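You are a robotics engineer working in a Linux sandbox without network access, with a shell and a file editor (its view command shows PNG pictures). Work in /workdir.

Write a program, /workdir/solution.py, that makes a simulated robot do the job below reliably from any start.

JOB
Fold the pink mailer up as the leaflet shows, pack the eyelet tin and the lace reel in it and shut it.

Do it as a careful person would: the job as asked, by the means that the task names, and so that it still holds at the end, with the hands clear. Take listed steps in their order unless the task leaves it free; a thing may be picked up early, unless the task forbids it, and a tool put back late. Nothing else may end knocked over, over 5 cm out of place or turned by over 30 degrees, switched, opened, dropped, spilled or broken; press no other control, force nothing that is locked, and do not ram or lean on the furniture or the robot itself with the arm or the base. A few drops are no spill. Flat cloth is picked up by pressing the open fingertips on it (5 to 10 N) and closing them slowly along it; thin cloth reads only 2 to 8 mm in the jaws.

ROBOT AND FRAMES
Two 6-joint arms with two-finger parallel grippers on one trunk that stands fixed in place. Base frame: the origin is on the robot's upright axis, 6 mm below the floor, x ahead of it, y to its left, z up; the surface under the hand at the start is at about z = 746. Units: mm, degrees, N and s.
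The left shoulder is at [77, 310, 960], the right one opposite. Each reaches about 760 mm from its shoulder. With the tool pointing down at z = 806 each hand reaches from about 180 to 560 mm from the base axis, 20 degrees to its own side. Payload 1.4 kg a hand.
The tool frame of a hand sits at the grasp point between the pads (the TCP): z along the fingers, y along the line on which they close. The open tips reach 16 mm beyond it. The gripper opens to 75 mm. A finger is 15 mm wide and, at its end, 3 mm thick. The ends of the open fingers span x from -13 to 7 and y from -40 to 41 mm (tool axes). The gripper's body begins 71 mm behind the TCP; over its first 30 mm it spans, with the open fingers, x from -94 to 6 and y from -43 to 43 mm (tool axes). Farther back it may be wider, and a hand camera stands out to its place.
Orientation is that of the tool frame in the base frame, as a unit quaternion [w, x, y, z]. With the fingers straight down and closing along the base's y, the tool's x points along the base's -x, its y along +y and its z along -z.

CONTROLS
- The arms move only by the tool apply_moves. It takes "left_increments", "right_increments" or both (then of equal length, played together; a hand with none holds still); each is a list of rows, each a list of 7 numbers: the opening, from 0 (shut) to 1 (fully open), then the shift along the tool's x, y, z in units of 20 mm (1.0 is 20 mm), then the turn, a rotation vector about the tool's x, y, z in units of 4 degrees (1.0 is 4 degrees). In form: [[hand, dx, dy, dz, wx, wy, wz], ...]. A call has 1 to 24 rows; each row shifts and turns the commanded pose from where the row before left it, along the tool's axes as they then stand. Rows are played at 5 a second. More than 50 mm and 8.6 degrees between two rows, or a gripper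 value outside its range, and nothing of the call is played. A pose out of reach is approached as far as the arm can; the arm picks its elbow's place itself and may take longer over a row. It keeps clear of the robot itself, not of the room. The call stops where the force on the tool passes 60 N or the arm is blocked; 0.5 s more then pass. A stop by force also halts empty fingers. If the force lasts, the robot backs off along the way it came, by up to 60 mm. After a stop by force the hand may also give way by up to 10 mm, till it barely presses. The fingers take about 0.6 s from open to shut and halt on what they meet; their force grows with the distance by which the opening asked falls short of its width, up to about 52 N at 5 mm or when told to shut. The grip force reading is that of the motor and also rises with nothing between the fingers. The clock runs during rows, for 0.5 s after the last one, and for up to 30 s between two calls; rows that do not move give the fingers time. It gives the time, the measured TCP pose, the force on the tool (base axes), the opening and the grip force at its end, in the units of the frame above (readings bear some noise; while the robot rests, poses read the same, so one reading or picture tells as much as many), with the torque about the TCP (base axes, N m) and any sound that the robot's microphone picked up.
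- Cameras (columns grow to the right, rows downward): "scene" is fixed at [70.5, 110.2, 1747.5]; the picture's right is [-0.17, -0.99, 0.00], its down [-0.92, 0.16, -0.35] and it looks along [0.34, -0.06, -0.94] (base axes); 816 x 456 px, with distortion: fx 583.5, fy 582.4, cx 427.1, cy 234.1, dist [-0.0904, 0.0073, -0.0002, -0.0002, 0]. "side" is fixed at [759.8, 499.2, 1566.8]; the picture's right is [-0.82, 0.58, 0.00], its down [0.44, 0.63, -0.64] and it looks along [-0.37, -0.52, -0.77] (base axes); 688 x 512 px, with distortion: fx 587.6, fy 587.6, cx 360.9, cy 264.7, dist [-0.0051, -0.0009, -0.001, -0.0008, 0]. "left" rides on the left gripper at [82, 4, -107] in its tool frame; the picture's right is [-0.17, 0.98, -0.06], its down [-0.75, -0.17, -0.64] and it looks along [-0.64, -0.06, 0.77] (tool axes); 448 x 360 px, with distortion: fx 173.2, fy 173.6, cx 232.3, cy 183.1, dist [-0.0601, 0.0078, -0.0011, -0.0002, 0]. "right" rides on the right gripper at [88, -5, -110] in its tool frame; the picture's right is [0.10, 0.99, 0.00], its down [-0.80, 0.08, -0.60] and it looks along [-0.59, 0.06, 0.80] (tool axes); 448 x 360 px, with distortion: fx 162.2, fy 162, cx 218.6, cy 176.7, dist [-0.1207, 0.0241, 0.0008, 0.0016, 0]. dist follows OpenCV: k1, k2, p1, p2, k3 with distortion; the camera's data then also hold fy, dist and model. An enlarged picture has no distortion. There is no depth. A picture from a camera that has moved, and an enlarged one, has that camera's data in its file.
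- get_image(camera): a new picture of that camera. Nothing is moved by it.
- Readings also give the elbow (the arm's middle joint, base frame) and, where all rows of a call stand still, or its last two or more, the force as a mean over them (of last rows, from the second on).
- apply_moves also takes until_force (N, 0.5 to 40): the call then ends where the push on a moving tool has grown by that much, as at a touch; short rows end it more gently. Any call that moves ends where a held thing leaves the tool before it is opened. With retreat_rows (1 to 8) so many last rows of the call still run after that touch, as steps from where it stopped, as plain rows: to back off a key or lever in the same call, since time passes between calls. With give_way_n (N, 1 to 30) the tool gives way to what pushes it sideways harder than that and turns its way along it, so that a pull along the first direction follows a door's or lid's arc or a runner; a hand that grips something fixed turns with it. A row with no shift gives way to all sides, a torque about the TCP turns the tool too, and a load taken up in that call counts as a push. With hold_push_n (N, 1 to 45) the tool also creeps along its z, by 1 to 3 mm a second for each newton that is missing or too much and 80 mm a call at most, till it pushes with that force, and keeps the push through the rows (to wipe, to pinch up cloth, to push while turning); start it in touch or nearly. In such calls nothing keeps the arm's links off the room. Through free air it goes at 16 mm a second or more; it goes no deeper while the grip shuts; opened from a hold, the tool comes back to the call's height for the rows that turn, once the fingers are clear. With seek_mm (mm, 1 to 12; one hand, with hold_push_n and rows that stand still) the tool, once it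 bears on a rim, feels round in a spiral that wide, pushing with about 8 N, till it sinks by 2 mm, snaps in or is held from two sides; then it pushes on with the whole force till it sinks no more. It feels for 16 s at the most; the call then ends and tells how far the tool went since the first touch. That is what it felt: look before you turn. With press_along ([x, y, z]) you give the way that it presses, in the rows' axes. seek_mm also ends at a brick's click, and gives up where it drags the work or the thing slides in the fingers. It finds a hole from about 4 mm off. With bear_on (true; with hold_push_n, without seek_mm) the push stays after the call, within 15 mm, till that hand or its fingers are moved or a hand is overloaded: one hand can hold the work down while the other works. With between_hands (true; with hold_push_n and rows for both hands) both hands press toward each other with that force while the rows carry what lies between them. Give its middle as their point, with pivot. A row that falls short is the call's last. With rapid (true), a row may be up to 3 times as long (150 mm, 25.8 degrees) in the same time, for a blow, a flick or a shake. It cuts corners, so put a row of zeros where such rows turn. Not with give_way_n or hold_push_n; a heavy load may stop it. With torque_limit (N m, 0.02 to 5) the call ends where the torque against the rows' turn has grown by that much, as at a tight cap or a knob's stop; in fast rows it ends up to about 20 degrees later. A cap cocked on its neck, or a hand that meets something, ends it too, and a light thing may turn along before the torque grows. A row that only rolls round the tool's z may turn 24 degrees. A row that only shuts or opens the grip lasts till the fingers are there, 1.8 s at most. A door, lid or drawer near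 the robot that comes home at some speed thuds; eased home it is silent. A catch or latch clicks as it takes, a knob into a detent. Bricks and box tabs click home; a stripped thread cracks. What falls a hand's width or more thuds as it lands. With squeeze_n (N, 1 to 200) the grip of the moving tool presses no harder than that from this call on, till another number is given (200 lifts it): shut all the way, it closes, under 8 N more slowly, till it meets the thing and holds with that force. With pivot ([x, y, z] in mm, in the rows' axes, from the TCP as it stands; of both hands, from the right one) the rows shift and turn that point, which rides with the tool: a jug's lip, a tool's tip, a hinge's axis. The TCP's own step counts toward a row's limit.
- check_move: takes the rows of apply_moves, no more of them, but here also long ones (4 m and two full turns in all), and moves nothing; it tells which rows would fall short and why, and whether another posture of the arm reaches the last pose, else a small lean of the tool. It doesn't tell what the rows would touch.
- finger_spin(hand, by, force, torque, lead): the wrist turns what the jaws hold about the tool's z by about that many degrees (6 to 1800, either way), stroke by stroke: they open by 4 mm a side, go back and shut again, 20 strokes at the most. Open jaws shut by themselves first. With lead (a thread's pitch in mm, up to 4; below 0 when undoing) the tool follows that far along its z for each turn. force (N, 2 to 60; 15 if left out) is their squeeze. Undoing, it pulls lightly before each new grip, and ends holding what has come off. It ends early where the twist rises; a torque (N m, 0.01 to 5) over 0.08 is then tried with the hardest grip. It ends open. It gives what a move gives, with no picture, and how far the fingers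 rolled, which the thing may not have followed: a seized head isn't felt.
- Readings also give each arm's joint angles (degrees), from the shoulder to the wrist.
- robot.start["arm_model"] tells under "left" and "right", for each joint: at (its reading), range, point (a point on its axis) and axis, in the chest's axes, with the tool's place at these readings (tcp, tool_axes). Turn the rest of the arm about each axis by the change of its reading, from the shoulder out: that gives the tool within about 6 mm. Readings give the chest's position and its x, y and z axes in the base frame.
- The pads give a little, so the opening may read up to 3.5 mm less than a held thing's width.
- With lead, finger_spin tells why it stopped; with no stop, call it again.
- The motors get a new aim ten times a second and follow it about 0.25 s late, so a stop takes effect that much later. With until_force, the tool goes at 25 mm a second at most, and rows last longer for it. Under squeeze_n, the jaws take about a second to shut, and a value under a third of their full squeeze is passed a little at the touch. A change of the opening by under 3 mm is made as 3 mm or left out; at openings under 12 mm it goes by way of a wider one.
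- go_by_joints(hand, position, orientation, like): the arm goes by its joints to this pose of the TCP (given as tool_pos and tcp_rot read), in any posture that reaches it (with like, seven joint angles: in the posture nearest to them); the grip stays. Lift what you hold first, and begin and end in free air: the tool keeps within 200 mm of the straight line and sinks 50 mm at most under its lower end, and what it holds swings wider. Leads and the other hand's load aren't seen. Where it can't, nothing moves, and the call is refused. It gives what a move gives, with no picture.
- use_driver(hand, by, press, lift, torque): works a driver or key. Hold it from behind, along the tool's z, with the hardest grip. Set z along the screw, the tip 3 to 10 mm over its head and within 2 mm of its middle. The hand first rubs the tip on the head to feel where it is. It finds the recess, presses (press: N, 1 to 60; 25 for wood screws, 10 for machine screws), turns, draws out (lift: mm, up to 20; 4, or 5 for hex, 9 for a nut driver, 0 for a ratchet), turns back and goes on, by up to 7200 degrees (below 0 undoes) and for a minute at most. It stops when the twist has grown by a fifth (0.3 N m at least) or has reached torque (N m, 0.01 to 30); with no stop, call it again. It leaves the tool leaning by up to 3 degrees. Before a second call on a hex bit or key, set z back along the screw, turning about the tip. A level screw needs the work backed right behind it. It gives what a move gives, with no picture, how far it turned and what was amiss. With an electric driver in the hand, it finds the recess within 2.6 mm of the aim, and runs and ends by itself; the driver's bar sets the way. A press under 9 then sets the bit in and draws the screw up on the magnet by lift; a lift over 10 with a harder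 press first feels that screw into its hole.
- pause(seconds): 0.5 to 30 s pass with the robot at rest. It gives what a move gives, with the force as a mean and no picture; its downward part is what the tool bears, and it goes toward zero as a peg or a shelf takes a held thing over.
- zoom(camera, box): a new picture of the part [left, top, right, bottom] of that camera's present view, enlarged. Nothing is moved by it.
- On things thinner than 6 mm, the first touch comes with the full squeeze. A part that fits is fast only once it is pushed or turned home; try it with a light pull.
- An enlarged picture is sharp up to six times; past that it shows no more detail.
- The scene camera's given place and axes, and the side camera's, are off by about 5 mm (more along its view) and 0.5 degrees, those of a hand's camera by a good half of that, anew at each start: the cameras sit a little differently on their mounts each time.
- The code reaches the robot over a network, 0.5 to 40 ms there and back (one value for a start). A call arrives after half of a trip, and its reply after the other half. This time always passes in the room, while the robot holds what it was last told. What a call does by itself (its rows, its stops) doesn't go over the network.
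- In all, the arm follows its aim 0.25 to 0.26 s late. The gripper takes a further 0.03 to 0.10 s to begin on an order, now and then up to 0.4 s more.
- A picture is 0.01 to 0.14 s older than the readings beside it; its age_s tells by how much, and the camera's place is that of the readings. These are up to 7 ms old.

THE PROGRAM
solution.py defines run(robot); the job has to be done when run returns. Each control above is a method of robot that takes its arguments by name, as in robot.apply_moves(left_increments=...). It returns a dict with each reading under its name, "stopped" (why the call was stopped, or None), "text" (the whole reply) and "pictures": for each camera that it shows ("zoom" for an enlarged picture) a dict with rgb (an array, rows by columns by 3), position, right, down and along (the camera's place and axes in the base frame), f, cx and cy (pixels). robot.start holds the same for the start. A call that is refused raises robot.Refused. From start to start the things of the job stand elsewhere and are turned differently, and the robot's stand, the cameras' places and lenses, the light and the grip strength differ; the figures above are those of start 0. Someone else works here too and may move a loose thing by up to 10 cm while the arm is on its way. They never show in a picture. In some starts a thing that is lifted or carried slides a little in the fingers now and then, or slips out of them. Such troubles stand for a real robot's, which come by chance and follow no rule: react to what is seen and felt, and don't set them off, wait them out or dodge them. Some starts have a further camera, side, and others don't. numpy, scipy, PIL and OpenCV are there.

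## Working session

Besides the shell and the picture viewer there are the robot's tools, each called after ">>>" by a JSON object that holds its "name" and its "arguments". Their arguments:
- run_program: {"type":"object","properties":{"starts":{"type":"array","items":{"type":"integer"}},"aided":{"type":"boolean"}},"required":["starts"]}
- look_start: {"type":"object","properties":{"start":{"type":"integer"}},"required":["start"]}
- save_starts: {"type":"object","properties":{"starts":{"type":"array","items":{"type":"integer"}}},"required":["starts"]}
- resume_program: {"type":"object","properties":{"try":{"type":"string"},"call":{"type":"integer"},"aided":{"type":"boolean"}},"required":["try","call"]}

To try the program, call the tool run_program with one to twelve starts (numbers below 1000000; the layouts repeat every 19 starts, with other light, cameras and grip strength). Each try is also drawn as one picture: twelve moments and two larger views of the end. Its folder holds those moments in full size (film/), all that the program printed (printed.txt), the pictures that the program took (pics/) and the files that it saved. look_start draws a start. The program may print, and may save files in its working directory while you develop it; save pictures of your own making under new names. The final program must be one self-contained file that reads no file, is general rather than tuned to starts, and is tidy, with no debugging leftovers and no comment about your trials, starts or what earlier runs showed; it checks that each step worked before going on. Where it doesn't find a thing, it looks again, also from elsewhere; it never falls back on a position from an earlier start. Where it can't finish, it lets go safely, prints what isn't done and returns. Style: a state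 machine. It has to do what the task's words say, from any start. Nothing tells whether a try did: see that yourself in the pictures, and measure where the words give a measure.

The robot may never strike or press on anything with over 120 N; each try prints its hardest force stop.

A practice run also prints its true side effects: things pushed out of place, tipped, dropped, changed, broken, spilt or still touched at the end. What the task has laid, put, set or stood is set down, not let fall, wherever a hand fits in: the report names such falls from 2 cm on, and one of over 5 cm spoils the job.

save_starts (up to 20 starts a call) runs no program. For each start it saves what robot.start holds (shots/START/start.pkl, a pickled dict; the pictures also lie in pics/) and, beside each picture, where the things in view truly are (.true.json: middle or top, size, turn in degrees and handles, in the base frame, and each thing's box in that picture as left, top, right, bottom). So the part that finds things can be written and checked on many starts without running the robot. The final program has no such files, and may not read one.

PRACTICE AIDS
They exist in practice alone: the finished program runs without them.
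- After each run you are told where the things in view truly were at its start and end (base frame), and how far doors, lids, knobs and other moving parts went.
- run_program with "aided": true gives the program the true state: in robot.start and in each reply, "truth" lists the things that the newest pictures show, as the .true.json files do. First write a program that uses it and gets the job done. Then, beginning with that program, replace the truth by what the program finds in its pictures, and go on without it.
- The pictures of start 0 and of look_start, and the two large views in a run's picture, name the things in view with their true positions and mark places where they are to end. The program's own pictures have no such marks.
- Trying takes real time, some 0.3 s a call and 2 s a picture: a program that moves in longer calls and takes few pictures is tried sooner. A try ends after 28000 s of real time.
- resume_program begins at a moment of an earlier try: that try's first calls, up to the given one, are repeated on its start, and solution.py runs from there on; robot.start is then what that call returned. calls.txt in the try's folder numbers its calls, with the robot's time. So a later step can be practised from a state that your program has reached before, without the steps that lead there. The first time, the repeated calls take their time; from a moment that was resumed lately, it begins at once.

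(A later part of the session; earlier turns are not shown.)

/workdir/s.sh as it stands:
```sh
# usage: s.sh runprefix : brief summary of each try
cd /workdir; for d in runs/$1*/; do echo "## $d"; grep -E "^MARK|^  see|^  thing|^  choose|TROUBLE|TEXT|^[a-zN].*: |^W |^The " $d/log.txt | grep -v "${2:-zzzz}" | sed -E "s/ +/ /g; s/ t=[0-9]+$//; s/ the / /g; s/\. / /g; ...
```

>>> {"name": "run_program", "arguments": {"starts": [1,4,7,9,10,11,15,18], "aided": true}}

```text
start 1: the program ran to its end; ended at 1014 s after 585 calls; force stops 0; side effects: none; picture: runs/077_start1/film.png
truly, at the start (base frame, mm): pink mailer middle [266.0, 50.0, 742.0], turned -93.0 degrees; eyelet tin middle [370.0, 323.0, 749.0], turned -50.0 degrees; pink mailer inside top [270.0, 50.0, 744.0], turned -93.0 degrees; lace reel middle [392.0, -189.0, 750.0], turned 140.0 degrees; pink mailer right outer wall middle [261.0, -59.0, 742.0], turned to -0.0 degrees (shut 90.0, open 0.0); pink mailer right wall top middle [259.0, -92.0, 742.0], turned to -0.0 degrees (shut 90.0, open 0.0); pink mailer right back ear middle [340.0, -50.0, 742.0], turned to 0.0 degrees (shut 90.0, open 0.0); pink mailer right inner wall middle [258.0, -125.0, 742.0], turned to -0.0 degrees (shut 90.0, open 0.0); pink mailer left inner wall middle [275.0, 226.0, 742.0], turned to -0.0 degrees (shut 90.0, open 0.0); pink mailer right front ear middle [184.0, -42.0, 742.0], turned to -0.0 degrees (shut 90.0, open 0.0); pink mailer left wall top middle [273.0, 193.0, 742.0], turned to -0.0 degrees (shut 90.0, open 0.0); pink mailer left back ear middle [349.0, 143.0, 742.0], turned to 0.0 degrees (shut 90.0, open 0.0); pink mailer back wall middle [346.0, 46.0, 742.0], turned to -0.0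 degrees (shut 90.0, open 0.0); pink mailer left outer wall middle [272.0, 159.0, 742.0], turned to -0.0 degrees (shut 90.0, open 0.0); pink mailer front wall middle [187.0, 54.0, 742.0], turned to 0.0 degrees (shut 90.0, open 0.0); pink mailer right lid wing middle [419.0, -46.0, 742.0], turned to 0.0 degrees (shut 90.0, open 0.0)
truly, at the end (base frame, mm): pink mailer middle [514.0, -103.0, 742.0], turned -71.0 degrees; eyelet tin middle [504.0, -62.0, 752.0], turned 12.0 degrees; pink mailer inside top [518.0, -102.0, 744.0], turned -71.0 degrees; lace reel middle [521.0, -130.0, 753.0], turned 144.0 degrees; yellow baby t-shirt middle [341.0, -371.0, 762.0], its own corners (two of the hem, then the upper outer ends) [[293.0, -458.0, 743.0], [340.0, -437.0, 762.0], [446.0, -436.0, 744.0], [291.0, -285.0, 742.0]], the middle of its top edge [431.0, -387.0, 749.0], 26% lying open; mailer leaflet middle [607.0, 201.0, 874.0], turned -71.0 degrees; pink mailer right front ear middle [512.0, -183.0, 772.0], turned to 89.4 degrees (shut 90.0, open 0.0); pink mailer right wall top middle [538.0, -174.0, 804.0], turned to 86.1 degrees (shut 90.0, open 0.0); pink mailer left lid wing middle [520.0, -33.0, 851.0], turned to 96.7 degrees (shut 90.0, open 0.0); pink mailer left wall top middle [490.0, -32.0, 804.0], turned to 80.9 degrees (shut 90.0, open 0.0); pink mailer right outer wall middle [539.0, -177.0, 773.0], turned to 89.5 degrees (shut 90.0, open 0.0); pink mailer right lid wing middle [562.0, -156.0, 851.0], turned to 94.4 degrees (shut 90.0, open 0.0); pink mailer right inner wall middle [537.0, -171.0, 774.0], turned to 93.2 degrees (shut 90.0, open 0.0); pink mailer left outer wall middle [489.0, -29.0, 773.0], turned to 89.6 degrees (shut 90.0, open 0.0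); pink mailer left back ear middle [516.0, -23.0, 772.0], turned to 89.4 degrees (shut 90.0, open 0.0); pink mailer left inner wall middle [491.0, -35.0, 775.0], turned to 98.3 degrees (shut 90.0, open 0.0)
truly, parts that move: pink mailer right outer wall turns from 90 (shut) to 0 (open) degrees: -0 at the start, -0 to 90.6 on the way, 89.5 at the end; pink mailer right wall top turns from 90 (shut) to 0 (open) degrees: -0 at the start, -0 to 98.6 on the way, 86.1 at the end; pink mailer right back ear turns from 90 (shut) to 0 (open) degrees: 0 at the start, 0 to 172 on the way, 89.4 at the end; pink mailer right inner wall turns from 90 (shut) to 0 (open) degrees: -0 at the start, -0 to 110.4 on the way, 93.2 at the end; pink mailer left inner wall turns from 90 (shut) to 0 (open) degrees: -0 at the start, -0 to 110.1 on the way, 98.3 at the end; pink mailer right front ear turns from 90 (shut) to 0 (open) degrees: -0 at the start, -13.4 to 172 on the way, 89.4 at the end; pink mailer left wall top turns from 90 (shut) to 0 (open) degrees: -0 at the start, -0 to 89.5 on the way, 80.9 at the end; pink mailer left back ear turns from 90 (shut) to 0 (open) degrees: 0 at the start, 0 to 172 on the way, 89.4 at the end
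left: ['set the base down'] front=90 back=90 flap=36 lfe=89 lbe=89 lw=97 lo=90 lt=81 li=98 rfe=89 rbe=89 rw=94 ro=90 rt=86 ri=93

start 4: the program ran to its end; ended at 861 s after 604 calls; force stops 0; side effects: none; picture: runs/077_start4/film.png
truly, at the start (base frame, mm): pink mailer middle [436.0, -11.0, 743.0], turned -81.0 degrees; eyelet tin middle [687.0, 296.0, 750.0], turned -120.0 degrees; pink mailer inside top [440.0, -11.0, 745.0], turned -81.0 degrees; lace reel middle [616.0, -177.0, 751.0], turned -180.0 degrees; spacer strip middle [440.0, 521.0, 754.0], turned -3.0 degrees; spacer strip middle [437.0, 474.0, 744.0], turned -3.0 degrees; spacer strip middle [443.0, 569.0, 754.0], turned -3.0 degrees; yellow baby t-shirt middle [452.0, -408.0, 763.0], its own corners (two of the hem, then the upper outer ends) [[387.0, -483.0, 743.0], [438.0, -472.0, 763.0], [541.0, -493.0, 745.0], [421.0, -313.0, 743.0]], the middle of its top edge [537.0, -442.0, 750.0], 26% lying open; board rest middle [422.0, 603.0, 747.0], turned 20.0 degrees; book page middle [461.0, 335.0, 755.0], turned -114.0 degrees; spacer strip middle [446.0, 617.0, 753.0], turned -4.0 degrees; spacer strip middle [448.0, 665.0, 751.0], turned -4.0 degrees; board rest middle [502.0, 316.0, 746.0], turned -114.0 degrees; book page middle [543.0, 298.0, 755.0], turned -114.0 degrees; thumb nut middle [582.0, 389.0, 748.0], turned 45.0 degrees; book back board middle [587.0, 561.0, 765.0], turned -93.0 degrees
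truly, at the end (base frame, mm): pink mailer middle [396.0, -153.0, 746.0], turned -172.0 degrees; eyelet tin middle [687.0, 296.0, 750.0], turned -120.0 degrees; pink mailer inside top [396.0, -157.0, 747.0], turned -172.0 degrees; lace reel middle [518.0, -287.0, 751.0], turned 174.0 degrees; pink mailer lid middle [417.0, -305.0, 772.0], turned to 0.1 degrees (shut 90.0, open 0.0); pink mailer tuck flap middle [427.0, -375.0, 792.0], turned to 0.0 degrees (shut 90.0, open 0.0); pink mailer right lid wing middle [329.0, -317.0, 772.0], turned to 1.2 degrees (shut 90.0, open 0.0); pink mailer right back ear middle [329.0, -234.0, 771.0], turned to 82.4 degrees (shut 90.0, open 0.0); pink mailer back wall middle [407.0, -230.0, 751.0], turned to 18.7 degrees (shut 90.0, open 0.0); pink mailer left lid wing middle [506.0, -292.0, 772.0], turned to 1.2 degrees (shut 90.0, open 0.0); yellow baby t-shirt middle [453.0, -406.0, 760.0], its own corners (two of the hem, then the upper outer ends) [[384.0, -479.0, 743.0], [437.0, -467.0, 761.0], [539.0, -494.0, 744.0], [424.0, -315.0, 743.0]], the middle of its top edge [537.0, -443.0, 750.0], 27% lying open; pink mailer left back ear middle [481.0, -213.0, 772.0], turned to 88.0 degrees (shut 90.0, open 0.0); book page middle [461.0, 335.0, 755.0], turned -114.0 degrees; pink mailer right outer wall middle [288.0, -168.0, 747.0], turned to 0.6 degrees (shut 90.0, open 0.0); board rest middle [502.0, 316.0, 746.0], turned -114.0 degrees; book page middle [543.0, 298.0, 755.0], turned -114.0 degrees
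truly, parts that move: pink mailer left inner wall turns from 90 (shut) to 0 (open) degrees: -0 at the start, -0 to -0 on the way, -0 at the end; pink mailer right inner wall turns from 90 (shut) to 0 (open) degrees: -0 at the start, -0 to -0 on the way, -0 at the end; pink mailer left wall top turns from 90 (shut) to 0 (open) degrees: -0 at the start, -0 to -0 on the way, -0 at the end; pink mailer left outer wall turns from 90 (shut) to 0 (open) degrees: -0 at the start, -0 to 0.6 on the way, 0 at the end; pink mailer left back ear turns from 90 (shut) to 0 (open) degrees: 0 at the start, 0 to 172 on the way, 88 at the end; pink mailer left front ear turns from 90 (shut) to 0 (open) degrees: -0 at the start, -13.7 to -0 on the way, -1 at the end; pink mailer left lid wing turns from 90 (shut) to 0 (open) degrees: 0 at the start, 0 to 10.9 on the way, 1.2 at the end; pink mailer back wall turns from 90 (shut) to 0 (open) degrees: -0 at the start, -0 to 80.4 on the way, 18.7 at the end
left: ['set the base down'] front=80 back=19 lbe=88 rbe=82

start 7: the program ran to its end; ended at 1086 s after 619 calls; force stops 0; side effects: none; picture: runs/077_start7/film.png
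truly, at the start (base frame, mm): pink mailer middle [268.0, -76.0, 735.0], turned -128.0 degrees; eyelet tin middle [466.0, 153.0, 742.0], turned 123.0 degrees; pink mailer inside top [271.0, -79.0, 736.0], turned -128.0 degrees; lace reel middle [230.0, -335.0, 742.0], turned -101.0 degrees; spacer strip middle [310.0, 422.0, 745.0], turned -16.0 degrees; spacer strip middle [294.0, 454.0, 745.0], turned -15.0 degrees; board rest middle [309.0, 465.0, 738.0], turned -8.0 degrees; book back board middle [452.0, 444.0, 756.0], turned -98.0 degrees; spacer strip middle [295.0, 385.0, 745.0], turned -11.0 degrees; spacer strip middle [315.0, 531.0, 745.0], turned 7.0 degrees; thumb nut middle [437.0, 349.0, 739.0], turned 22.0 degrees; spacer strip middle [323.0, 560.0, 745.0], turned -8.0 degrees; book page middle [387.0, 262.0, 747.0], turned -98.0 degrees; board rest middle [340.0, 269.0, 738.0], turned -98.0 degrees; book page middle [294.0, 276.0, 747.0], turned -98.0 degrees; pink mailer right back ear middle [269.0, -200.0, 735.0], turned to 0.0 degrees (shut 90.0, open 0.0)
truly, at the end (base frame, mm): pink mailer middle [343.0, -297.0, 784.0], turned -54.0 degrees; eyelet tin middle [539.0, 170.0, 742.0], turned 73.0 degrees; pink mailer inside top [344.0, -296.0, 780.0], turned -54.0 degrees; lace reel middle [230.0, -335.0, 742.0], turned -101.0 degrees; pink mailer right front ear middle [409.0, -341.0, 812.0], turned to 89.4 degrees (shut 90.0, open 0.0); pink mailer front wall middle [366.0, -280.0, 833.0], turned to 90.7 degrees (shut 90.0, open 0.0); pink mailer right inner wall middle [441.0, -330.0, 786.0], turned to 61.3 degrees (shut 90.0, open 0.0); pink mailer right outer wall middle [419.0, -361.0, 785.0], turned to 52.4 degrees (shut 90.0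, open 0.0); pink mailer right wall top middle [452.0, -359.0, 785.0], turned to 55.2 degrees (shut 90.0, open 0.0); pink mailer right back ear middle [412.0, -340.0, 756.0], turned to 87.9 degrees (shut 90.0, open 0.0); pink mailer right lid wing middle [484.0, -305.0, 735.0], turned to -0.1 degrees (shut 90.0, open 0.0); pink mailer back wall middle [369.0, -278.0, 735.0], turned to 88.0 degrees (shut 90.0, open 0.0); pink mailer left front ear middle [321.0, -220.0, 812.0], turned to 89.4 degrees (shut 90.0, open 0.0); pink mailer left inner wall middle [327.0, -220.0, 785.0], turned to 97.9 degrees (shut 90.0, open 0.0); pink mailer lid middle [432.0, -232.0, 735.0], turned to 0.6 degrees (shut 90.0, open 0.0); pink mailer left wall top middle [349.0, -200.0, 786.0], turned to 81.3 degrees (shut 90.0, open 0.0)
truly, parts that move: pink mailer right back ear turns from 90 (shut) to 0 (open) degrees: 0 at the start, 0 to 172 on the way, 87.9 at the end; pink mailer left inner wall turns from 90 (shut) to 0 (open) degrees: -0 at the start, -0 to 107 on the way, 97.9 at the end; pink mailer left wall top turns from 90 (shut) to 0 (open) degrees: -0 at the start, -0 to 116.5 on the way, 81.3 at the end; pink mailer left outer wall turns from 90 (shut) to 0 (open) degrees: -0 at the start, -0 to 90.9 on the way, 89.6 at the end; pink mailer left back ear turns from 90 (shut) to 0 (open) degrees: 0 at the start, 0 to 172 on the way, 89.5 at the end; pink mailer left front ear turns from 90 (shut) to 0 (open) degrees: -0 at the start, -24 to 172 on the way, 89.4 at the end; pink mailer left lid wing turns from 90 (shut) to 0 (open) degrees: 0 at the start, -1.4 to 0.5 on the way, -1.3 at the end; pink mailer back wall turns from 90 (shut) to 0 (open) degrees: -0 at the start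, -0.1 to 91.4 on the way, 88 at the end
left: ['set the base down'] front=91 back=88 lfe=89 lbe=90 lo=90 lt=81 li=98 rfe=89 rbe=88 ro=52 rt=55 ri=61

start 9: the program ran to its end; ended at 1153 s after 604 calls; force stops 0; side effects: none; picture: runs/077_start9/film.png
truly, at the start (base frame, mm): pink mailer middle [330.0, -178.0, 737.0], turned -107.0 degrees; eyelet tin middle [513.0, -26.0, 744.0], turned 96.0 degrees; pink mailer inside top [334.0, -179.0, 739.0], turned -107.0 degrees; lace reel middle [499.0, -405.0, 745.0], turned -115.0 degrees; board rest middle [364.0, 350.0, 741.0], turned -30.0 degrees; spacer strip middle [400.0, 349.0, 746.0], turned -11.0 degrees; spacer strip middle [409.0, 410.0, 747.0], turned 0.0 degrees; spacer strip middle [402.0, 312.0, 744.0], turned -24.0 degrees; spacer strip middle [418.0, 438.0, 747.0], turned -11.0 degrees; spacer strip middle [427.0, 482.0, 738.0], turned -11.0 degrees; book page middle [415.0, 206.0, 749.0], turned -120.0 degrees; pink mailer right outer wall middle [298.0, -282.0, 737.0], turned to -0.0 degrees (shut 90.0, open 0.0); pink mailer right wall top middle [288.0, -315.0, 737.0], turned to -0.0 degrees (shut 90.0, open 0.0); pink mailer right front ear middle [227.0, -247.0, 737.0], turned to -0.0 degrees (shut 90.0, open 0.0); pink mailer right inner wall middle [278.0, -346.0, 737.0], turned to -0.0 degrees (shut 90.0, open 0.0); pink mailer right back ear middle [376.0, -293.0, 737.0], turned to 0.0 degrees (shut 90.0, open 0.0)
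truly, at the end (base frame, mm): pink mailer middle [535.0, -94.0, 737.0], turned -83.0 degrees; eyelet tin middle [524.0, -127.0, 747.0], turned 6.0 degrees; pink mailer inside top [539.0, -93.0, 739.0], turned -83.0 degrees; lace reel middle [519.0, -56.0, 748.0], turned -97.0 degrees; book page middle [415.0, 206.0, 749.0], turned -120.0 degrees; board rest middle [453.0, 184.0, 741.0], turned -120.0 degrees; book page middle [490.0, 163.0, 749.0], turned -120.0 degrees; spacer strip middle [402.0, 312.0, 744.0], turned -24.0 degrees; thumb nut middle [539.0, 267.0, 741.0], turned 104.0 degrees; thumb nut middle [582.0, 168.0, 741.0], turned 46.0 degrees; pink mailer right front ear middle [516.0, -171.0, 766.0], turned to 89.5 degrees (shut 90.0, open 0.0); pink mailer right wall top middle [543.0, -168.0, 798.0], turned to 94.8 degrees (shut 90.0, open 0.0); pink mailer right lid wing middle [539.0, -158.0, 808.0], turned to 97.2 degrees (shut 90.0, open 0.0); pink mailer right outer wall middle [544.0, -172.0, 768.0], turned to 89.6 degrees (shut 90.0, open 0.0); pink mailer left wall top middle [526.0, -19.0, 799.0], turned to 83.3 degrees (shut 90.0, open 0.0); pink mailer right inner wall middle [543.0, -165.0, 768.0], turned to 84.5 degrees (shut 90.0, open 0.0)
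truly, parts that move: pink mailer right outer wall turns from 90 (shut) to 0 (open) degrees: -0 at the start, -0 to 90.6 on the way, 89.6 at the end; pink mailer right wall top turns from 90 (shut) to 0 (open) degrees: -0 at the start, -0 to 98.5 on the way, 94.8 at the end; pink mailer right front ear turns from 90 (shut) to 0 (open) degrees: -0 at the start, -23.2 to 172 on the way, 89.5 at the end; pink mailer right inner wall turns from 90 (shut) to 0 (open) degrees: -0 at the start, -0 to 110.3 on the way, 84.5 at the end; pink mailer right back ear turns from 90 (shut) to 0 (open) degrees: 0 at the start, 0 to 172 on the way, 89.4 at the end; pink mailer left inner wall turns from 90 (shut) to 0 (open) degrees: -0 at the start, -0 to 110.3 on the way, 96 at the end; pink mailer left wall top turns from 90 (shut) to 0 (open) degrees: -0 at the start, -0 to 94.1 on the way, 83.3 at the end; pink mailer left outer wall turns from 90 (shut) to 0 (open) degrees: -0 at the start, -0 to 91 on the way, 89.6 at the end
left: ['crease the tuck flap'] front=90 back=91 lid=54 flap=36 lfe=90 lbe=90 lw=95 lo=90 lt=83 li=96 rfe=90 rbe=89 rw=97 ro=90 rt=95 ri=84

start 10: the program ran to its end; ended at 1139 s after 653 calls; force stops 0; side effects: none; picture: runs/077_start10/film.png
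truly, at the start (base frame, mm): pink mailer middle [471.0, 31.0, 738.0], turned -86.0 degrees; eyelet tin middle [659.0, 292.0, 745.0], turned 55.0 degrees; pink mailer inside top [475.0, 32.0, 739.0], turned -86.0 degrees; lace reel middle [635.0, -157.0, 745.0], turned -143.0 degrees; spacer strip middle [349.0, 516.0, 748.0], turned -32.0 degrees; board rest middle [360.0, 540.0, 741.0], turned -22.0 degrees; spacer strip middle [346.0, 470.0, 748.0], turned -34.0 degrees; spacer strip middle [389.0, 612.0, 748.0], turned -14.0 degrees; spacer strip middle [423.0, 558.0, 745.0], turned -12.0 degrees; spacer strip middle [387.0, 650.0, 748.0], turned -1.0 degrees; yellow baby t-shirt middle [428.0, -422.0, 758.0], its own corners (two of the hem, then the upper outer ends) [[366.0, -499.0, 738.0], [416.0, -486.0, 758.0], [520.0, -504.0, 739.0], [393.0, -329.0, 737.0]], the middle of its top edge [514.0, -453.0, 744.0], 26% lying open; book page middle [412.0, 744.0, 750.0], turned -91.0 degrees; book page middle [385.0, 337.0, 749.0], turned -119.0 degrees; book back board middle [529.0, 551.0, 759.0], turned -91.0 degrees; book cover middle [494.0, 742.0, 751.0], turned -91.0 degrees; board rest middle [423.0, 315.0, 741.0], turned -119.0 degrees
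truly, at the end (base frame, mm): pink mailer middle [280.0, -79.0, 773.0], turned -117.0 degrees; eyelet tin middle [659.0, 292.0, 745.0], turned 55.0 degrees; pink mailer inside top [284.0, -81.0, 771.0], turned -117.0 degrees; lace reel middle [497.0, -293.0, 745.0], turned -156.0 degrees; book page middle [461.0, 293.0, 749.0], turned -119.0 degrees; pink mailer right lid wing middle [366.0, -224.0, 738.0], turned to 1.3 degrees (shut 90.0, open 0.0); board rest middle [423.0, 315.0, 741.0], turned -119.0 degrees; pink mailer tuck flap middle [473.0, -178.0, 738.0], turned to 0.2 degrees (shut 90.0, open 0.0); book page middle [385.0, 337.0, 749.0], turned -119.0 degrees; pink mailer lid middle [407.0, -145.0, 738.0], turned to 0.0 degrees (shut 90.0, open 0.0); pink mailer left inner wall middle [382.0, 47.0, 805.0], turned to 35.2 degrees (shut 90.0, open 0.0); yellow baby t-shirt middle [428.0, -422.0, 758.0], its own corners (two of the hem, then the upper outer ends) [[366.0, -499.0, 738.0], [416.0, -486.0, 758.0], [520.0, -504.0, 739.0], [393.0, -329.0, 737.0]], the middle of its top edge [514.0, -453.0, 744.0], 26% lying open; pink mailer right back ear middle [303.0, -175.0, 759.0], turned to 91.0 degrees (shut 90.0, open 0.0); thumb nut middle [556.0, 302.0, 742.0], turned 96.0 degrees; pink mailer left wall top middle [357.0, 38.0, 787.0], turned to 3.3 degrees (shut 90.0, open 0.0); pink mailer right front ear middle [246.0, -146.0, 817.0], turned to 91.1 degrees (shut 90.0, open 0.0)
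truly, parts that move: pink mailer left inner wall turns from 90 (shut) to 0 (open) degrees: -0 at the start, -0 to 119 on the way, 35.2 at the end; pink mailer left wall top turns from 90 (shut) to 0 (open) degrees: -0 at the start, -9.4 to 75 on the way, 3.3 at the end; pink mailer left outer wall turns from 90 (shut) to 0 (open) degrees: -0 at the start, -0 to 103.1 on the way, 18.1 at the end; pink mailer left back ear turns from 90 (shut) to 0 (open) degrees: 0 at the start, 0 to 172 on the way, 100.5 at the end; pink mailer left front ear turns from 90 (shut) to 0 (open) degrees: -0 at the start, -10.2 to 172 on the way, 102.2 at the end; pink mailer left lid wing turns from 90 (shut) to 0 (open) degrees: 0 at the start, 0 to 6.2 on the way, 1.3 at the end; pink mailer back wall turns from 90 (shut) to 0 (open) degrees: -0 at the start, -0 to 92.9 on the way, 45.1 at the end; pink mailer lid turns from 90 (shut) to 0 (open) degrees: -0 at the start, -1.6 to 3.5 on the way, 0 at the end
left: ['lift the front wall'] front=83 back=45 lfe=102 lbe=100 lo=18 lt=3 li=35 rfe=91 rbe=91 ro=8

start 11: the program ran to its end; ended at 1095 s after 771 calls; force stops 0; side effects: none; picture: runs/077_start11/film.png
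truly, at the start (base frame, mm): pink mailer middle [421.0, -40.0, 744.0], turned -103.0 degrees; eyelet tin middle [500.0, -251.0, 751.0], turned -171.0 degrees; pink mailer inside top [425.0, -40.0, 745.0], turned -103.0 degrees; lace reel middle [665.0, 130.0, 751.0], turned 99.0 degrees; pink mailer right inner wall middle [382.0, -211.0, 744.0], turned to -0.0 degrees (shut 90.0, open 0.0); pink mailer right wall top middle [390.0, -179.0, 744.0], turned to -0.0 degrees (shut 90.0, open 0.0); pink mailer left front ear middle [366.0, 72.0, 744.0], turned to -0.0 degrees (shut 90.0, open 0.0); pink mailer right outer wall middle [397.0, -146.0, 744.0], turned to -0.0 degrees (shut 90.0, open 0.0); pink mailer right front ear middle [324.0, -116.0, 744.0], turned to -0.0 degrees (shut 90.0, open 0.0); pink mailer left wall top middle [452.0, 100.0, 744.0], turned to -0.0 degrees (shut 90.0, open 0.0); pink mailer left outer wall middle [445.0, 67.0, 744.0], turned to -0.0 degrees (shut 90.0, open 0.0); pink mailer left inner wall middle [460.0, 132.0, 744.0], turned to -0.0 degrees (shut 90.0, open 0.0); pink mailer front wall middle [344.0, -22.0, 744.0], turned to 0.0 degrees (shut 90.0, open 0.0); pink mailer right back ear middle [476.0, -151.0, 744.0], turned to 0.0 degrees (shut 90.0, open 0.0); book page middle [410.0, 295.0, 755.0], turned -111.0 degrees; board rest middle [449.0, 280.0, 747.0], turned -111.0 degrees
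truly, at the end (base frame, mm): pink mailer middle [401.0, 0.0, 781.0], turned -158.0 degrees; eyelet tin middle [500.0, -252.0, 751.0], turned -170.0 degrees; pink mailer inside top [402.0, -3.0, 779.0], turned -158.0 degrees; lace reel middle [576.0, 183.0, 751.0], turned 101.0 degrees; pink mailer front wall middle [397.0, 10.0, 841.0], turned to 83.6 degrees (shut 90.0, open 0.0); book page middle [409.0, 295.0, 755.0], turned -106.0 degrees; pink mailer left front ear middle [473.0, 25.0, 825.0], turned to 88.2 degrees (shut 90.0, open 0.0); board rest middle [450.0, 280.0, 747.0], turned -110.0 degrees; book page middle [491.0, 266.0, 755.0], turned -109.0 degrees; pink mailer tuck flap middle [481.0, -199.0, 745.0], turned to 0.1 degrees (shut 90.0, open 0.0); pink mailer right lid wing middle [370.0, -163.0, 745.0], turned to 0.6 degrees (shut 90.0, open 0.0); pink mailer left outer wall middle [499.0, 21.0, 796.0], turned to 48.2 degrees (shut 90.0, open 0.0); yellow baby t-shirt middle [326.0, -475.0, 763.0], its own corners (two of the hem, then the upper outer ends) [[252.0, -542.0, 744.0], [304.0, -537.0, 764.0], [404.0, -570.0, 745.0], [306.0, -378.0, 743.0]], the middle of its top edge [406.0, -519.0, 750.0], 26% lying open; pink mailer right front ear middle [334.0, -31.0, 825.0], turned to 91.9 degrees (shut 90.0, open 0.0); pink mailer left wall top middle [525.0, 10.0, 813.0], turned to 44.4 degrees (shut 90.0, open 0.0); pink mailer left inner wall middle [504.0, -11.0, 822.0], turned to 65.3 degrees (shut 90.0, open 0.0)
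truly, parts that move: pink mailer right inner wall turns from 90 (shut) to 0 (open) degrees: -0 at the start, -0 to 1.4 on the way, 1 at the end; pink mailer right wall top turns from 90 (shut) to 0 (open) degrees: -0 at the start, -0 to 1.7 on the way, 0.9 at the end; pink mailer left front ear turns from 90 (shut) to 0 (open) degrees: -0 at the start, -11.8 to 172 on the way, 88.2 at the end; pink mailer right outer wall turns from 90 (shut) to 0 (open) degrees: -0 at the start, -3.7 to 9.3 on the way, 0.9 at the end; pink mailer right front ear turns from 90 (shut) to 0 (open) degrees: -0 at the start, -11.8 to 172 on the way, 91.9 at the end; pink mailer left wall top turns from 90 (shut) to 0 (open) degrees: -0 at the start, -0 to 89.2 on the way, 44.4 at the end; pink mailer left outer wall turns from 90 (shut) to 0 (open) degrees: -0 at the start, -0 to 90.9 on the way, 48.2 at the end; pink mailer left inner wall turns from 90 (shut) to 0 (open) degrees: -0 at the start, -0 to 113.8 on the way, 65.3 at the end
left: ['raise the right outer wall'] front=84 back=50 lfe=88 lbe=89 lo=48 lt=44 li=65 rfe=92 rbe=91

start 15: the program ran to its end; ended at 1057 s after 543 calls; force stops 0; side effects: none; picture: runs/077_start15/film.png
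truly, at the start (base frame, mm): pink mailer middle [438.0, 26.0, 746.0], turned -141.0 degrees; eyelet tin middle [664.0, 92.0, 753.0], turned -6.0 degrees; pink mailer inside top [440.0, 23.0, 748.0], turned -141.0 degrees; lace reel middle [388.0, -167.0, 753.0], turned 140.0 degrees; pink mailer right inner wall middle [301.0, -85.0, 746.0], turned to -0.0 degrees (shut 90.0, open 0.0); pink mailer right wall top middle [327.0, -64.0, 746.0], turned to -0.0 degrees (shut 90.0, open 0.0); pink mailer right outer wall middle [353.0, -43.0, 746.0], turned to -0.0 degrees (shut 90.0, open 0.0); book page middle [408.0, 289.0, 758.0], turned -114.0 degrees; pink mailer front wall middle [388.0, 88.0, 746.0], turned to 0.0 degrees (shut 90.0, open 0.0); pink mailer left front ear middle [463.0, 148.0, 746.0], turned to -0.0 degrees (shut 90.0, open 0.0); pink mailer right back ear middle [412.0, -95.0, 746.0], turned to 0.0 degrees (shut 90.0, open 0.0); board rest middle [450.0, 271.0, 749.0], turned -114.0 degrees; book page middle [491.0, 252.0, 758.0], turned -114.0 degrees; pink mailer right front ear middle [314.0, 26.0, 746.0], turned to -0.0 degrees (shut 90.0, open 0.0); pink mailer right lid wing middle [468.0, -152.0, 746.0], turned to 0.0 degrees (shut 90.0, open 0.0); pink mailer left outer wall middle [522.0, 95.0, 746.0], turned to -0.0 degrees (shut 90.0, open 0.0)
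truly, at the end (base frame, mm): pink mailer middle [464.0, -29.0, 746.0], turned -88.0 degrees; eyelet tin middle [454.0, 7.0, 756.0], turned 1.0 degrees; pink mailer inside top [468.0, -28.0, 748.0], turned -88.0 degrees; lace reel middle [464.0, -55.0, 756.0], turned 127.0 degrees; book page middle [491.0, 252.0, 758.0], turned -114.0 degrees; board rest middle [450.0, 271.0, 749.0], turned -114.0 degrees; book page middle [408.0, 289.0, 758.0], turned -114.0 degrees; pink mailer left wall top middle [461.0, 47.0, 808.0], turned to 82.6 degrees (shut 90.0, open 0.0); pink mailer right wall top middle [467.0, -104.0, 807.0], turned to 85.9 degrees (shut 90.0, open 0.0); pink mailer left lid wing middle [459.0, 35.0, 817.0], turned to 97.5 degrees (shut 90.0, open 0.0); pink mailer right lid wing middle [464.0, -92.0, 817.0], turned to 98.4 degrees (shut 90.0, open 0.0); pink mailer left outer wall middle [461.0, 50.0, 777.0], turned to 89.6 degrees (shut 90.0, open 0.0); pink mailer left front ear middle [434.0, 45.0, 775.0], turned to 89.8 degrees (shut 90.0, open 0.0); pink mailer right outer wall middle [468.0, -107.0, 777.0], turned to 89.6 degrees (shut 90.0, open 0.0); pink mailer right front ear middle [440.0, -105.0, 775.0], turned to 90.0 degrees (shut 90.0, open 0.0); pink mailer left inner wall middle [461.0, 43.0, 778.0], turned to 96.7 degrees (shut 90.0, open 0.0)
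truly, parts that move: pink mailer right inner wall turns from 90 (shut) to 0 (open) degrees: -0 at the start, -0 to 111 on the way, 93.4 at the end; pink mailer right wall top turns from 90 (shut) to 0 (open) degrees: -0 at the start, -0 to 98.6 on the way, 85.9 at the end; pink mailer right outer wall turns from 90 (shut) to 0 (open) degrees: -0 at the start, -0 to 90.7 on the way, 89.6 at the end; pink mailer front wall turns from 90 (shut) to 0 (open) degrees: 0 at the start, 0 to 141 on the way, 91.3 at the end; pink mailer left front ear turns from 90 (shut) to 0 (open) degrees: -0 at the start, -12.7 to 172 on the way, 89.8 at the end; pink mailer right back ear turns from 90 (shut) to 0 (open) degrees: 0 at the start, 0 to 172 on the way, 90 at the end; pink mailer right front ear turns from 90 (shut) to 0 (open) degrees: -0 at the start, -12.7 to 172 on the way, 90 at the end; pink mailer right lid wing turns from 90 (shut) to 0 (open) degrees: 0 at the start, -0.4 to 166.5 on the way, 98.4 at the end
left: ['shut the lid'] front=91 back=91 lid=86 flap=43 lfe=90 lbe=90 lw=98 lo=90 lt=83 li=97 rfe=90 rbe=90 rw=98 ro=90 rt=86 ri=93

start 18: the program ran to its end; ended at 863 s after 441 calls; force stops 0; side effects: none; picture: runs/077_start18/film.png
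truly, at the start (base frame, mm): pink mailer middle [304.0, 71.0, 734.0], turned -125.0 degrees; eyelet tin middle [524.0, 195.0, 742.0], turned -126.0 degrees; pink mailer inside top [307.0, 69.0, 736.0], turned -125.0 degrees; lace reel middle [372.0, -297.0, 742.0], turned 16.0 degrees; spacer strip middle [325.0, 502.0, 744.0], turned 8.0 degrees; spacer strip middle [361.0, 536.0, 744.0], turned -10.0 degrees; board rest middle [334.0, 545.0, 738.0], turned -10.0 degrees; spacer strip middle [334.0, 594.0, 744.0], turned -41.0 degrees; spacer strip middle [313.0, 451.0, 744.0], turned 23.0 degrees; spacer strip middle [343.0, 645.0, 744.0], turned -14.0 degrees; pink mailer right back ear middle [312.0, -52.0, 734.0], turned to 0.0 degrees (shut 90.0, open 0.0); pink mailer right lid wing middle [381.0, -92.0, 734.0], turned to 0.0 degrees (shut 90.0, open 0.0); pink mailer right inner wall middle [202.0, -72.0, 734.0], turned to -0.0 degrees (shut 90.0, open 0.0); pink mailer right wall top middle [221.0, -45.0, 734.0], turned to -0.0 degrees (shut 90.0, open 0.0); book page middle [298.0, 338.0, 747.0], turned -105.0 degrees; book back board middle [504.0, 512.0, 755.0], turned -100.0 degrees
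truly, at the end (base frame, mm): pink mailer middle [412.0, -66.0, 734.0], turned -96.0 degrees; eyelet tin middle [415.0, -35.0, 745.0], turned 172.0 degrees; lace reel middle [408.0, -92.0, 745.0], turned 2.0 degrees; pink mailer right wall top middle [404.0, -141.0, 796.0], turned to 87.1 degrees (shut 90.0, open 0.0); pink mailer left wall top middle [419.0, 9.0, 796.0], turned to 86.1 degrees (shut 90.0, open 0.0); book page middle [388.0, 314.0, 747.0], turned -105.0 degrees; pink mailer right back ear middle [431.0, -143.0, 763.0], turned to 89.4 degrees (shut 90.0, open 0.0); pink mailer right outer wall middle [404.0, -144.0, 765.0], turned to 89.6 degrees (shut 90.0, open 0.0); pink mailer left outer wall middle [420.0, 12.0, 765.0], turned to 89.6 degrees (shut 90.0, open 0.0); pink mailer right inner wall middle [405.0, -137.0, 766.0], turned to 92.2 degrees (shut 90.0, open 0.0); pink mailer left front ear middle [391.0, 11.0, 764.0], turned to 90.0 degrees (shut 90.0, open 0.0); pink mailer left inner wall middle [419.0, 5.0, 766.0], turned to 93.2 degrees (shut 90.0, open 0.0); pink mailer left back ear middle [446.0, 6.0, 763.0], turned to 89.8 degrees (shut 90.0, open 0.0); pink mailer right lid wing middle [407.0, -129.0, 771.0], turned to 99.2 degrees (shut 90.0, open 0.0); pink mailer left lid wing middle [420.0, -1.0, 771.0], turned to 95.5 degrees (shut 90.0, open 0.0); board rest middle [343.0, 326.0, 738.0], turned -105.0 degrees
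truly, parts that move: pink mailer right back ear turns from 90 (shut) to 0 (open) degrees: 0 at the start, 0 to 172 on the way, 89.4 at the end; pink mailer right lid wing turns from 90 (shut) to 0 (open) degrees: 0 at the start, -0.5 to 167.7 on the way, 99.2 at the end; pink mailer right inner wall turns from 90 (shut) to 0 (open) degrees: -0 at the start, -0.1 to 110.6 on the way, 92.2 at the end; pink mailer right wall top turns from 90 (shut) to 0 (open) degrees: -0 at the start, -0 to 98.8 on the way, 87.1 at the end; pink mailer left front ear turns from 90 (shut) to 0 (open) degrees: -0 at the start, -12.7 to 172 on the way, 90 at the end; pink mailer left inner wall turns from 90 (shut) to 0 (open) degrees: -0 at the start, -0 to 110.4 on the way, 93.2 at the end; pink mailer left wall top turns from 90 (shut) to 0 (open) degrees: -0 at the start, -0.1 to 90.2 on the way, 86.1 at the end; pink mailer left outer wall turns from 90 (shut) to 0 (open) degrees: -0 at the start, -0 to 90.8 on the way, 89.6 at the end
left: [] front=89 back=88 lid=92 flap=88 lfe=90 lbe=90 lw=96 lo=90 lt=86 li=93 rfe=90 rbe=89 rw=99 ro=90 rt=87 ri=92
```

```bash
cd /workdir && sh s.sh 077_start18; sh s.sh 077_start4 | cut -c1-330;  sh s.sh 077_start7 | cut -c1-330
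```

```text
## runs/077_start18/

0 find blankW [-3.8 18 3.3] [300.8 86.5 737.3] -35 => (301,87,-35)  thing 58 reel 0.95 [ 368 -283] -0 thing 58 tin 0.79 [521 210] 53
58 fold a first ear fold_first_ear ((L, (0, 50), 25, 0), 0) => (301,87,-36) lbe=104 rbe=0 best_spot (330,-30,5)
86 shift mailer shift_mailer (L, 0) => (331,-27,5) TRUE lbe=90
98 calibrate anew => (331,-27,5) 
153 fold R back ear => (331,-27,5) rbe=106
170 raise back wall => (331,-27,5) back=23 rbe=94
181 raise back wall => (330,-28,4) back=36
192 lift front wall => (331,-27,4) base=-2 front=44 best_spot (420,-30,-5) m=9
208 shift mailer shift_mailer (R, 0) m=9 => (420,-30,-5)  thing 219 tin 0.67 [562 300] 79 err [40 92]
219 stand front wall up => (419,-30,-5) front=82
230 fold R front ear => (419,-53,-7) front=83 rfe=102
249 move lace reel aside set_aside R h5 l30 w49 a0 to [ 500 -290] 8 thing 252 reel 0.93 [ 368 -281] 6 => (419,-52,-7)  thing 260 reel 0.95 [ 495 -286] -0 thing 260 tin 0.66 [559 270] 79 err [38 61]
260 fold L front ear => (418,-51,-6) front=83 lfe=103
279 raise L outer wall => (415,-61,-7) front=83 lo=49 lt=44 li=6
296 lock L inner wall => (413,-59,-6) back=87 lw=-2 ro=42 rt=-12 ri=-12 TRUE rw=0 ro=1 TEXT 307 [heard: click] => (411,-59,-7) back=87 lo=90 lt=78 li=111 TRUE lfe=89 thing 315 tin 0.68 [561 260] 79 err [40 51]
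315 raise R outer wall => (409,-52,-6) ro=49 rt=50 ri=10 TRUE lfe=89
332 lock R inner wall TEXT 339 [heard: click] => (408,-51,-5) back=87 ro=90 rt=88 ri=93 TRUE lfe=89 rbe=90 thing 347 tin 0.81 [525 209] 55
347 pack eyelet tin pack_grasp L h55 l35 w42 a0 thing 350 tin 0.84 [522 208] 53 => (407,-51,-5) TRUE lfe=89 rbe=90 thing 361 tin 0.83 [411 -22] -5
361 pack lace reel pack_grasp R h4 l35 w50 a0 thing 364 reel 0.94 [ 497 -284] 2 => (407,-51,-5) TRUE lfe=89 rbe=90 thing 375 reel 0.96 [406 -79] 0
375 fold L wing => (408,-51,-6) lw=100 TRUE lfe=89 rbe=90
394 fold R wing => (409,-51,-6) rw=108 TRUE lfe=89 rbe=90 rw=100
414 crease tuck flap => (408,-51,-6) flap=52 TRUE lfe=90 rbe=90 rw=100
425 shut lid => (407,-52,-6) lid=97 flap=89 TRUE lfe=90 rbe=89 rw=99The mailer is folded, packed and shut.
441 end
left: [] front=89 back=88 lid=92 flap=88 lfe=90 lbe=90 lw=96 lo=90 lt=86 li=93 rfe=90 rbe=89 rw=99 ro=90 rt=87 ri=92
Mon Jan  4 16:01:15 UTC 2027
## runs/077_start4/

0 find blankW [-1.2 -5.7 7.8] [434.8 -16.6 750.8] 9 => (435,-17,9)  thing 59 reel 0.93 [ 616 -181] 2 thing 59 tin 0.75 [682 291] 61 err [-3 1]
59 move lace reel aside set_aside R h12 l30 w50 a0 to [ 510 -280] 8 thing 62 reel 0.93 [ 617 -182] -1 => (435,-17,9)  thing 72 reel LOST
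72 look for things => (435,-17,9) 
81 look for things => (435,-17,9) 
89 look for things => (435,-17,9) 
98 fold a first ear fold_first_ear ((L, (0, 50), 0, 0), 60) m=4 => (378,-26,8) lbe=2 rbe=1
114 look for things => (378,-26,8)  thing 122 reel 0.89 [ 507 -277] -4
122 fold a first ear fold_first_ear ((L, (0, 50), 0, 0), 0) m=2 => (378,-26,8) lbe=104 rbe=-2 best_spot (360,-50,-5)
152 shift mailer shift_mailer (L, 15) => (360,-51,-5) lbe=92
164 calibrate anew => (360,-51,-5) 
220 fold R back ear => (361,-51,-5) rbe=103
238 raise back wall => (362,-53,-4) back=22 rbe=95
251 raise back wall => (361,-54,-5) back=38
264 lift front wall => (374,-49,-3) base=1 front=0 rfe=8
281 lift front walllift front wall: R fingers missed cardTROUBLE 30.4 0.0 [(raise_front_wall, pinch(body, arm, None, 22)), (pinch, "raise Trouble(fthe {arm.hand} fingers missed card)")] => (382,-52,-2) base=39 front=49 POSE [12 0 34] -1 tilt 42
297 set base down => (380,-51,-2) base=-5 front=7 back=34 flap=8 rfe=20 ro=6
305 lift front wall => (416,-49,5) base=36 front=50 rfe=4 POSE [11 -0 32] -0 tilt 40
322 set base down => (414,-51,5) base=-6 ro=8 TRUE ro=0 best_spot (390,-30,-5) m=8
329 shift mailer shift_mailer (L, 15) => (391,-31,-5) front=18 lfe=16 rfe=16 TRUE ro=1 best_spot (390,-30,0)
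341 lift front walllift front wall: R fingers missed cardTROUBLE 29.4 0.0 [(raise_front_wall, pinch(body, arm, None, 22)), (pinch, "raise Trouble(fthe {arm.hand} fingers missed card)")] => (401,-32,-3) base=40 front=48 back=40 lfe=0 rfe=4 POSE [13 -1 34] 0 tilt 42
357 set base down => (399,-34,-3) base=0 front=90 lfe=-8 TRUE ro=0
365 fold R front earfold R front ear: L fingers missed cardTROUBLE 0.0 26.1 [(fold_front_ear, hold_front_wall(job, holder)), (hold_front_wall, pinch(job.body, arm, None)), (pinch, "raise Trouble(fthe {arm.hand} fingers missed card)")] => (399,-34,-3) rfe=4 TRUE ro=0
375 fold R front earfold R front ear: L fingers missed cardTROUBLE 0.0 33.0 [(fold_front_ear, hold_front_wall(job, holder)), (hold_front_wall, pinch(job.body, arm, None)), (pinch, "raise Trouble(fthe {arm.hand} fingers missed card)")] => (399,-34,-3) front=82 rfe=2 TRUE ro=0
385 fold R front earfold R front ear: L fingers missed cardTROUBLE 0.0 39.9 [(fold_front_ear, hold_front_wall(job, holder)), (hold_front_wall, pinch(job.body, arm, None)), (pinch, "raise Trouble(fthe {arm.hand} fingers missed card)")] => (399,-34,-3) front=56 lfe=-16 rfe=-16 TRUE ro=0
395 stand front wall up => (400,-34,-3) front=148 TRUE ro=0 best_spot (390,-30,0)
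408 fold R front earfold R front ear: L fingers missed cardTROUBLE 0.0 0.0 [(fold_front_ear, hold_front_wall(job, holder)), (hold_front_wall, pinch(job.body, arm, None)), (pinch, "raise Trouble(fthe {arm.hand} fingers missed card)")] => (388,-34,1) rfe=110 TRUE ro=0
418 fold L front ear => (317,-124,35) base=49 front=105 back=82 flap=-4 lfe=99 lbe=50 lo=-12 rbe=59 rw=40 TRUE front=79 back=42 lid=0 lfe=-1 rbe=91 rw=1 POSE [135 32 34] -123 tilt 42
441 set base down => (339,-236,36) base=43 back=64 lw=12 lt=10 rbe=31 rw=82 TRUE front=84 back=34 lbe=88 lw=0 rfe=-1 rbe=91 rw=1 ro=-0 POSE [94 38 15] -121 tilt 18 thing 448 reel LOST
448 look for things => (353,-253,39) front=111 back=54 lbe=18 lw=54 li=-10 rw=124 ri=-16 TRUE front=84 back=34 lbe=88 lw=0 rfe=-1 rbe=91 rw=1 POSE [95 56 15] -124 tilt 18
472 look for things => (351,-253,42) lw=76 TRUE front=84 back=34 flap=0 lbe=88 lw=0 rbe=91 rw=1 POSE [98 50 15] -127 tilt 18
496 look for things => (349,-254,42) TRUE front=84 back=34 flap=0 lbe=88 lw=0 rbe=91 rw=1 POSE [102 48 15] -127 tilt 18
520 set base down => (356,-257,41) base=42 back=48 flap=10 rw=150 TRUE back=19 flap=0 lbe=88 lw=1 rbe=82 rw=1 ro=1 POSE [95 53 4] -124 tilt 4
526 look for things => (358,-255,40) TRUE back=19 flap=0 lbe=88 lw=1 rbe=82 rw=1 ro=1 POSE [92 53 4] -123 tilt 4
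550 look for things => (356,-257,41) TRUE back=19 flap=0 lbe=88 lw=1 rbe=82 rw=1 ro=1 POSE [95 52 4] -124 tilt 4
574 look for things => (355,-256,40) TRUE back=19 flap=0 lbe=88 lw=1 rbe=82 rw=1 ro=1 POSE [95 52 4] -123 tilt 4
598 set base down => (355,-255,41) base=43 TRUE back=19 flap=0 lbe=88 lw=1 rbe=82 rw=1 ro=1 POSE [93 48 3] -123 tilt 3Not done: set base down, raise L outer wall, lock L inner wall, raise R outer wall, lock R inner wall, pack eyelet tin, pack lace reel, crease tuck flap, shut lid
604 end
left: ['set the base down'] front=80 back=19 lbe=88 rbe=82
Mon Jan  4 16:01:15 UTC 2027
## runs/077_start7/

0 find blankW [12.4 5.5 -3.2] [280.3 -70.9 731.8] -38 => (281,-71,-38) rfe=-16 thing 56 reel 0.96 [ 243 -330] 3 thing 56 tin 0.83 [477 159] 125
56 fold a first ear fold_first_ear ((R, (0, 50), 0, -10), 0) m=8 => (284,-70,-37) lbe=-1 rbe=106 best_spot (320,-70,15) m=6
86 shift mailer shift_mailer (R, 0) => (321,-71,14) rfe=4 rbe=92 thing 99 tin LOST
99 look for things => (321,-70,14) 
107 look for things => (321,-70,14)  thing 114 tin 0.73 [478 158] 122
114 fold L back ear => (321,-70,14) lbe=64 best_spot (310,-30,0)
131 shift mailer shift_mailer (R, 0) => (312,-30,0) 
142 fold L back ear => (313,-30,-0) lbe=105 best_spot (320,-70,15) m=6
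157 shift mailer shift_mailer (L, 0) => (321,-68,15) lbe=95
168 raise back wall => (320,-70,14) back=22
179 raise back wall => (319,-72,13) back=36 best_spot (320,10,10)
190 move eyelet tin aside set_aside L h38 l30 w54 a0 to [550 180] 6 thing 193 tin 0.76 [478 159] 122 => (319,-72,13)  thing 201 tin 0.85 [550 177] 74 best_spot (320,10,10)
201 shift mailer shift_mailer (L, 0) => (322,9,11) 
212 lift front wall => (336,13,11) base=15 front=43 back=17 flap=-2 POSE [ 1 -1 11] 0 tilt 13
229 set base down => (336,13,11) base=-0 best_spot (360,-150,-5) m=-22
236 shift mailer shift_mailer (R, 0) => (358,-149,-5)  thing 249 tin LOST
249 look for things => (358,-149,-5) 
257 look for things => (358,-149,-5) 
265 look for things => (358,-149,-4)  best_spot (360,-110,-5) m=-16
273 shift mailer shift_mailer (R, 0) => (361,-110,-6)  best_spot (360,-150,-5) m=-19
284 shift mailer shift_mailer (R, 0) => (361,-149,-5)  best_spot (360,-110,-5) m=-17
295 stand front wall up => (361,-150,-5) front=85 lfe=-8 rfe=-10
307 look for things => (361,-149,-5) 
315 look for things => (361,-150,-5) 
323 look for things => (361,-149,-5)  thing 331 tin 0.65 [513 240] 89 err [-38 66]
331 fold R front ear => (359,-149,-5) rfe=103 TRUE back=22 POSE [-1 0 0] 0 tilt 1 thing 350 tin 0.76 [552 178] 76 err [-0 4]
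350 fold L front ear => (360,-149,-5) lfe=95 TRUE back=23 POSE [-1 -0 0] -0 tilt 1 thing 371 tin LOST
371 look for things => (361,-149,-4) TRUE back=23 POSE [-1 -0 0] -1 tilt 1
379 look for things => (360,-149,-4) POSE [-1 -0 0] -1 tilt 1
387 look for things => (360,-149,-4) POSE [-1 -0 0] -1 tilt 1
395 raise L outer wall => (363,-154,-5) lo=49 lt=45 li=16 rfe=95 TRUE back=25 POSE [-1 -1 2] -0 tilt 3
412 look for things => (363,-154,-5) TRUE back=25 POSE [-1 -1 2] -0 tilt 3 thing 419 tin 0.71 [550 177] 73 best_spot (360,-50,-20) m=3
419 shift mailer shift_mailer (L, None)shift mailer: L fingers missed cardTROUBLE 0.0 23.8 [(shift_mailer, slide_mailer(job, spot, *handle)), (slide_mailer, hold_front_wall(job, arm)), (hold_front_wall, pinch(job.body, arm, None)), (pinch, "raise Trouble(fthe {arm.hand} fingers missed card)")] TEXT 425 [R hand out of reach, appr
435 shift mailer shift_mailer (L, None) => (362,-20,-22) back=8 flap=6 lt=45 POSE [-3 -5 7] 1 tilt 9 thing 449 tin 0.83 [551 176] 74 best_spot (340,-30,-20) m=-13
449 shift mailer shift_mailer (L, None)shift mailer: L fingers missed cardTROUBLE 0.0 37.7 [(shift_mailer, slide_mailer(job, spot, *handle)), (slide_mailer, hold_front_wall(job, arm)), (hold_front_wall, pinch(job.body, arm, None)), (pinch, "raise Trouble(fthe {arm.hand} fingers missed card)")] => (361,-76,-8) lt=53 rfe=85 TRUE r
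461 lock L inner walllock L inner wall: R arm does not reachTROUBLE 26.1 44.7 [(lock_side_wall, "swing_back_wall(job, job.other(arm), job.angles[back] - 37, 87)"), (swing_back_wall, take_back_ear(job, arm, back)), (take_back_ear, arm.to(beside + turn(-back * EY) @ vec(-15, 0, 70), across(arm, back),), (joints_near, "ra => (362,-
468 look for things => (362,-78,-7) POSE [-2 -3 4] 0 tilt 5
476 look for things => (362,-77,-7) TRUE lfe=93 rw=0 POSE [-2 -3 4] 0 tilt 5
484 look for things => (362,-78,-7) TRUE rw=0 POSE [-2 -3 4] 0 tilt 5 thing 492 tin 0.67 [516 253] 89 err [-35 78] best_spot (350,-50,-20) m=-6
492 shift mailer shift_mailer (L, None) => (352,-54,-21) TRUE lfe=93 rw=0 POSE [-2 -3 7] 0 tilt 9 thing 505 tin 0.86 [550 177] 74 best_spot (340,-30,-20) m=-13
505 shift mailer shift_mailer (L, None)shift mailer: L fingers missed cardTROUBLE 0.0 51.9 [(shift_mailer, slide_mailer(job, spot, *handle)), (slide_mailer, hold_front_wall(job, arm)), (hold_front_wall, pinch(job.body, arm, None)), (pinch, "raise Trouble(fthe {arm.hand} fingers missed card)")] TEXT 511 [R hand out of reach, appr
520 lock L inner wall => (355,-95,-18) back=87 rw=50 ro=-16 rt=-14 TRUE lid=0 rfe=96 rw=0 ro=0 POSE [ 0 -3 0] 0 tilt 0 TEXT 534 [heard: click] => (359,-97,-19) back=82 lbe=105 lo=90 lt=89 li=97 rw=0 TRUE lid=-1 rfe=96 best_spot (390,-30,0)
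540 shift mailer shift_mailer (L, None) => (391,-33,-0) 
553 raise R outer wall => (390,-25,-1) ro=49 rt=60 ri=2 TRUE lbe=90
570 lock R inner wall => (511,-99,-91) base=62 front=49 back=100 lw=-16 lo=96 lt=107 ro=148 rt=114 ri=73 TRUE front=91 back=87 lid=-2 lfe=89 ro=89 POSE [ 106 -117 164] 103 tilt 50
587 set base downset base down: L arm does not reachTROUBLE 23.8 23.2 [(set_base_down, hold_base(job, job.L)), (hold_base, press_down(arm, 22, 5, 30, along(arm, 38, -8))), (press_down, arm.to((x, y, 110), along(arm, 38) if rotation is None else rotation, ), (joints_near, "raise Trouble(fthe {self.hand} arm does => (528,-210,-100
593 set base downset base down: L arm does not reachTROUBLE 30.7 30.4 [(set_base_down, hold_base(job, job.L)), (hold_base, press_down(arm, 22, 5, 30, along(arm, 38, -8))), (press_down, arm.to((x, y, 110), along(arm, 38) if rotation is None else rotation, ), (joints_near, "raise Trouble(fthe {self.hand} arm does => (496,-203,-87)
599 set base downset base down: L arm does not reachTROUBLE 37.7 37.7 [(set_base_down, hold_base(job, job.L)), (hold_base, press_down(arm, 22, 5, 30, along(arm, 38, -8))), (press_down, arm.to((x, y, 110), along(arm, 38) if rotation is None else rotation, ), (joints_near, "raise Trouble(fthe {self.hand} arm does => (478,-182,-84)
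605 set base downset base down: L arm does not reachTROUBLE 44.7 44.7 [(set_base_down, hold_base(job, job.L)), (hold_base, press_down(arm, 22, 5, 30, along(arm, 38, -8))), (press_down, arm.to((x, y, 110), along(arm, 38) if rotation is None else rotation, ), (joints_near, "raise Trouble(fthe {self.hand} arm does => (464,-102,-107
612 set base downset base down: L arm does not reachTROUBLE 51.9 51.9 [(set_base_down, hold_base(job, job.L)), (hold_base, press_down(arm, 22, 5, 30, along(arm, 38, -8))), (press_down, arm.to((x, y, 110), along(arm, 38) if rotation is None else rotation, ), (joints_near, "raise Trouble(fthe {self.hand} arm does => (464,-103,-107
619 end
left: ['set the base down'] front=91 back=88 lfe=89 lbe=90 lo=90 lt=81 li=98 rfe=89 rbe=88 ro=52 rt=55 ri=61
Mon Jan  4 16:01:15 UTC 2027
```

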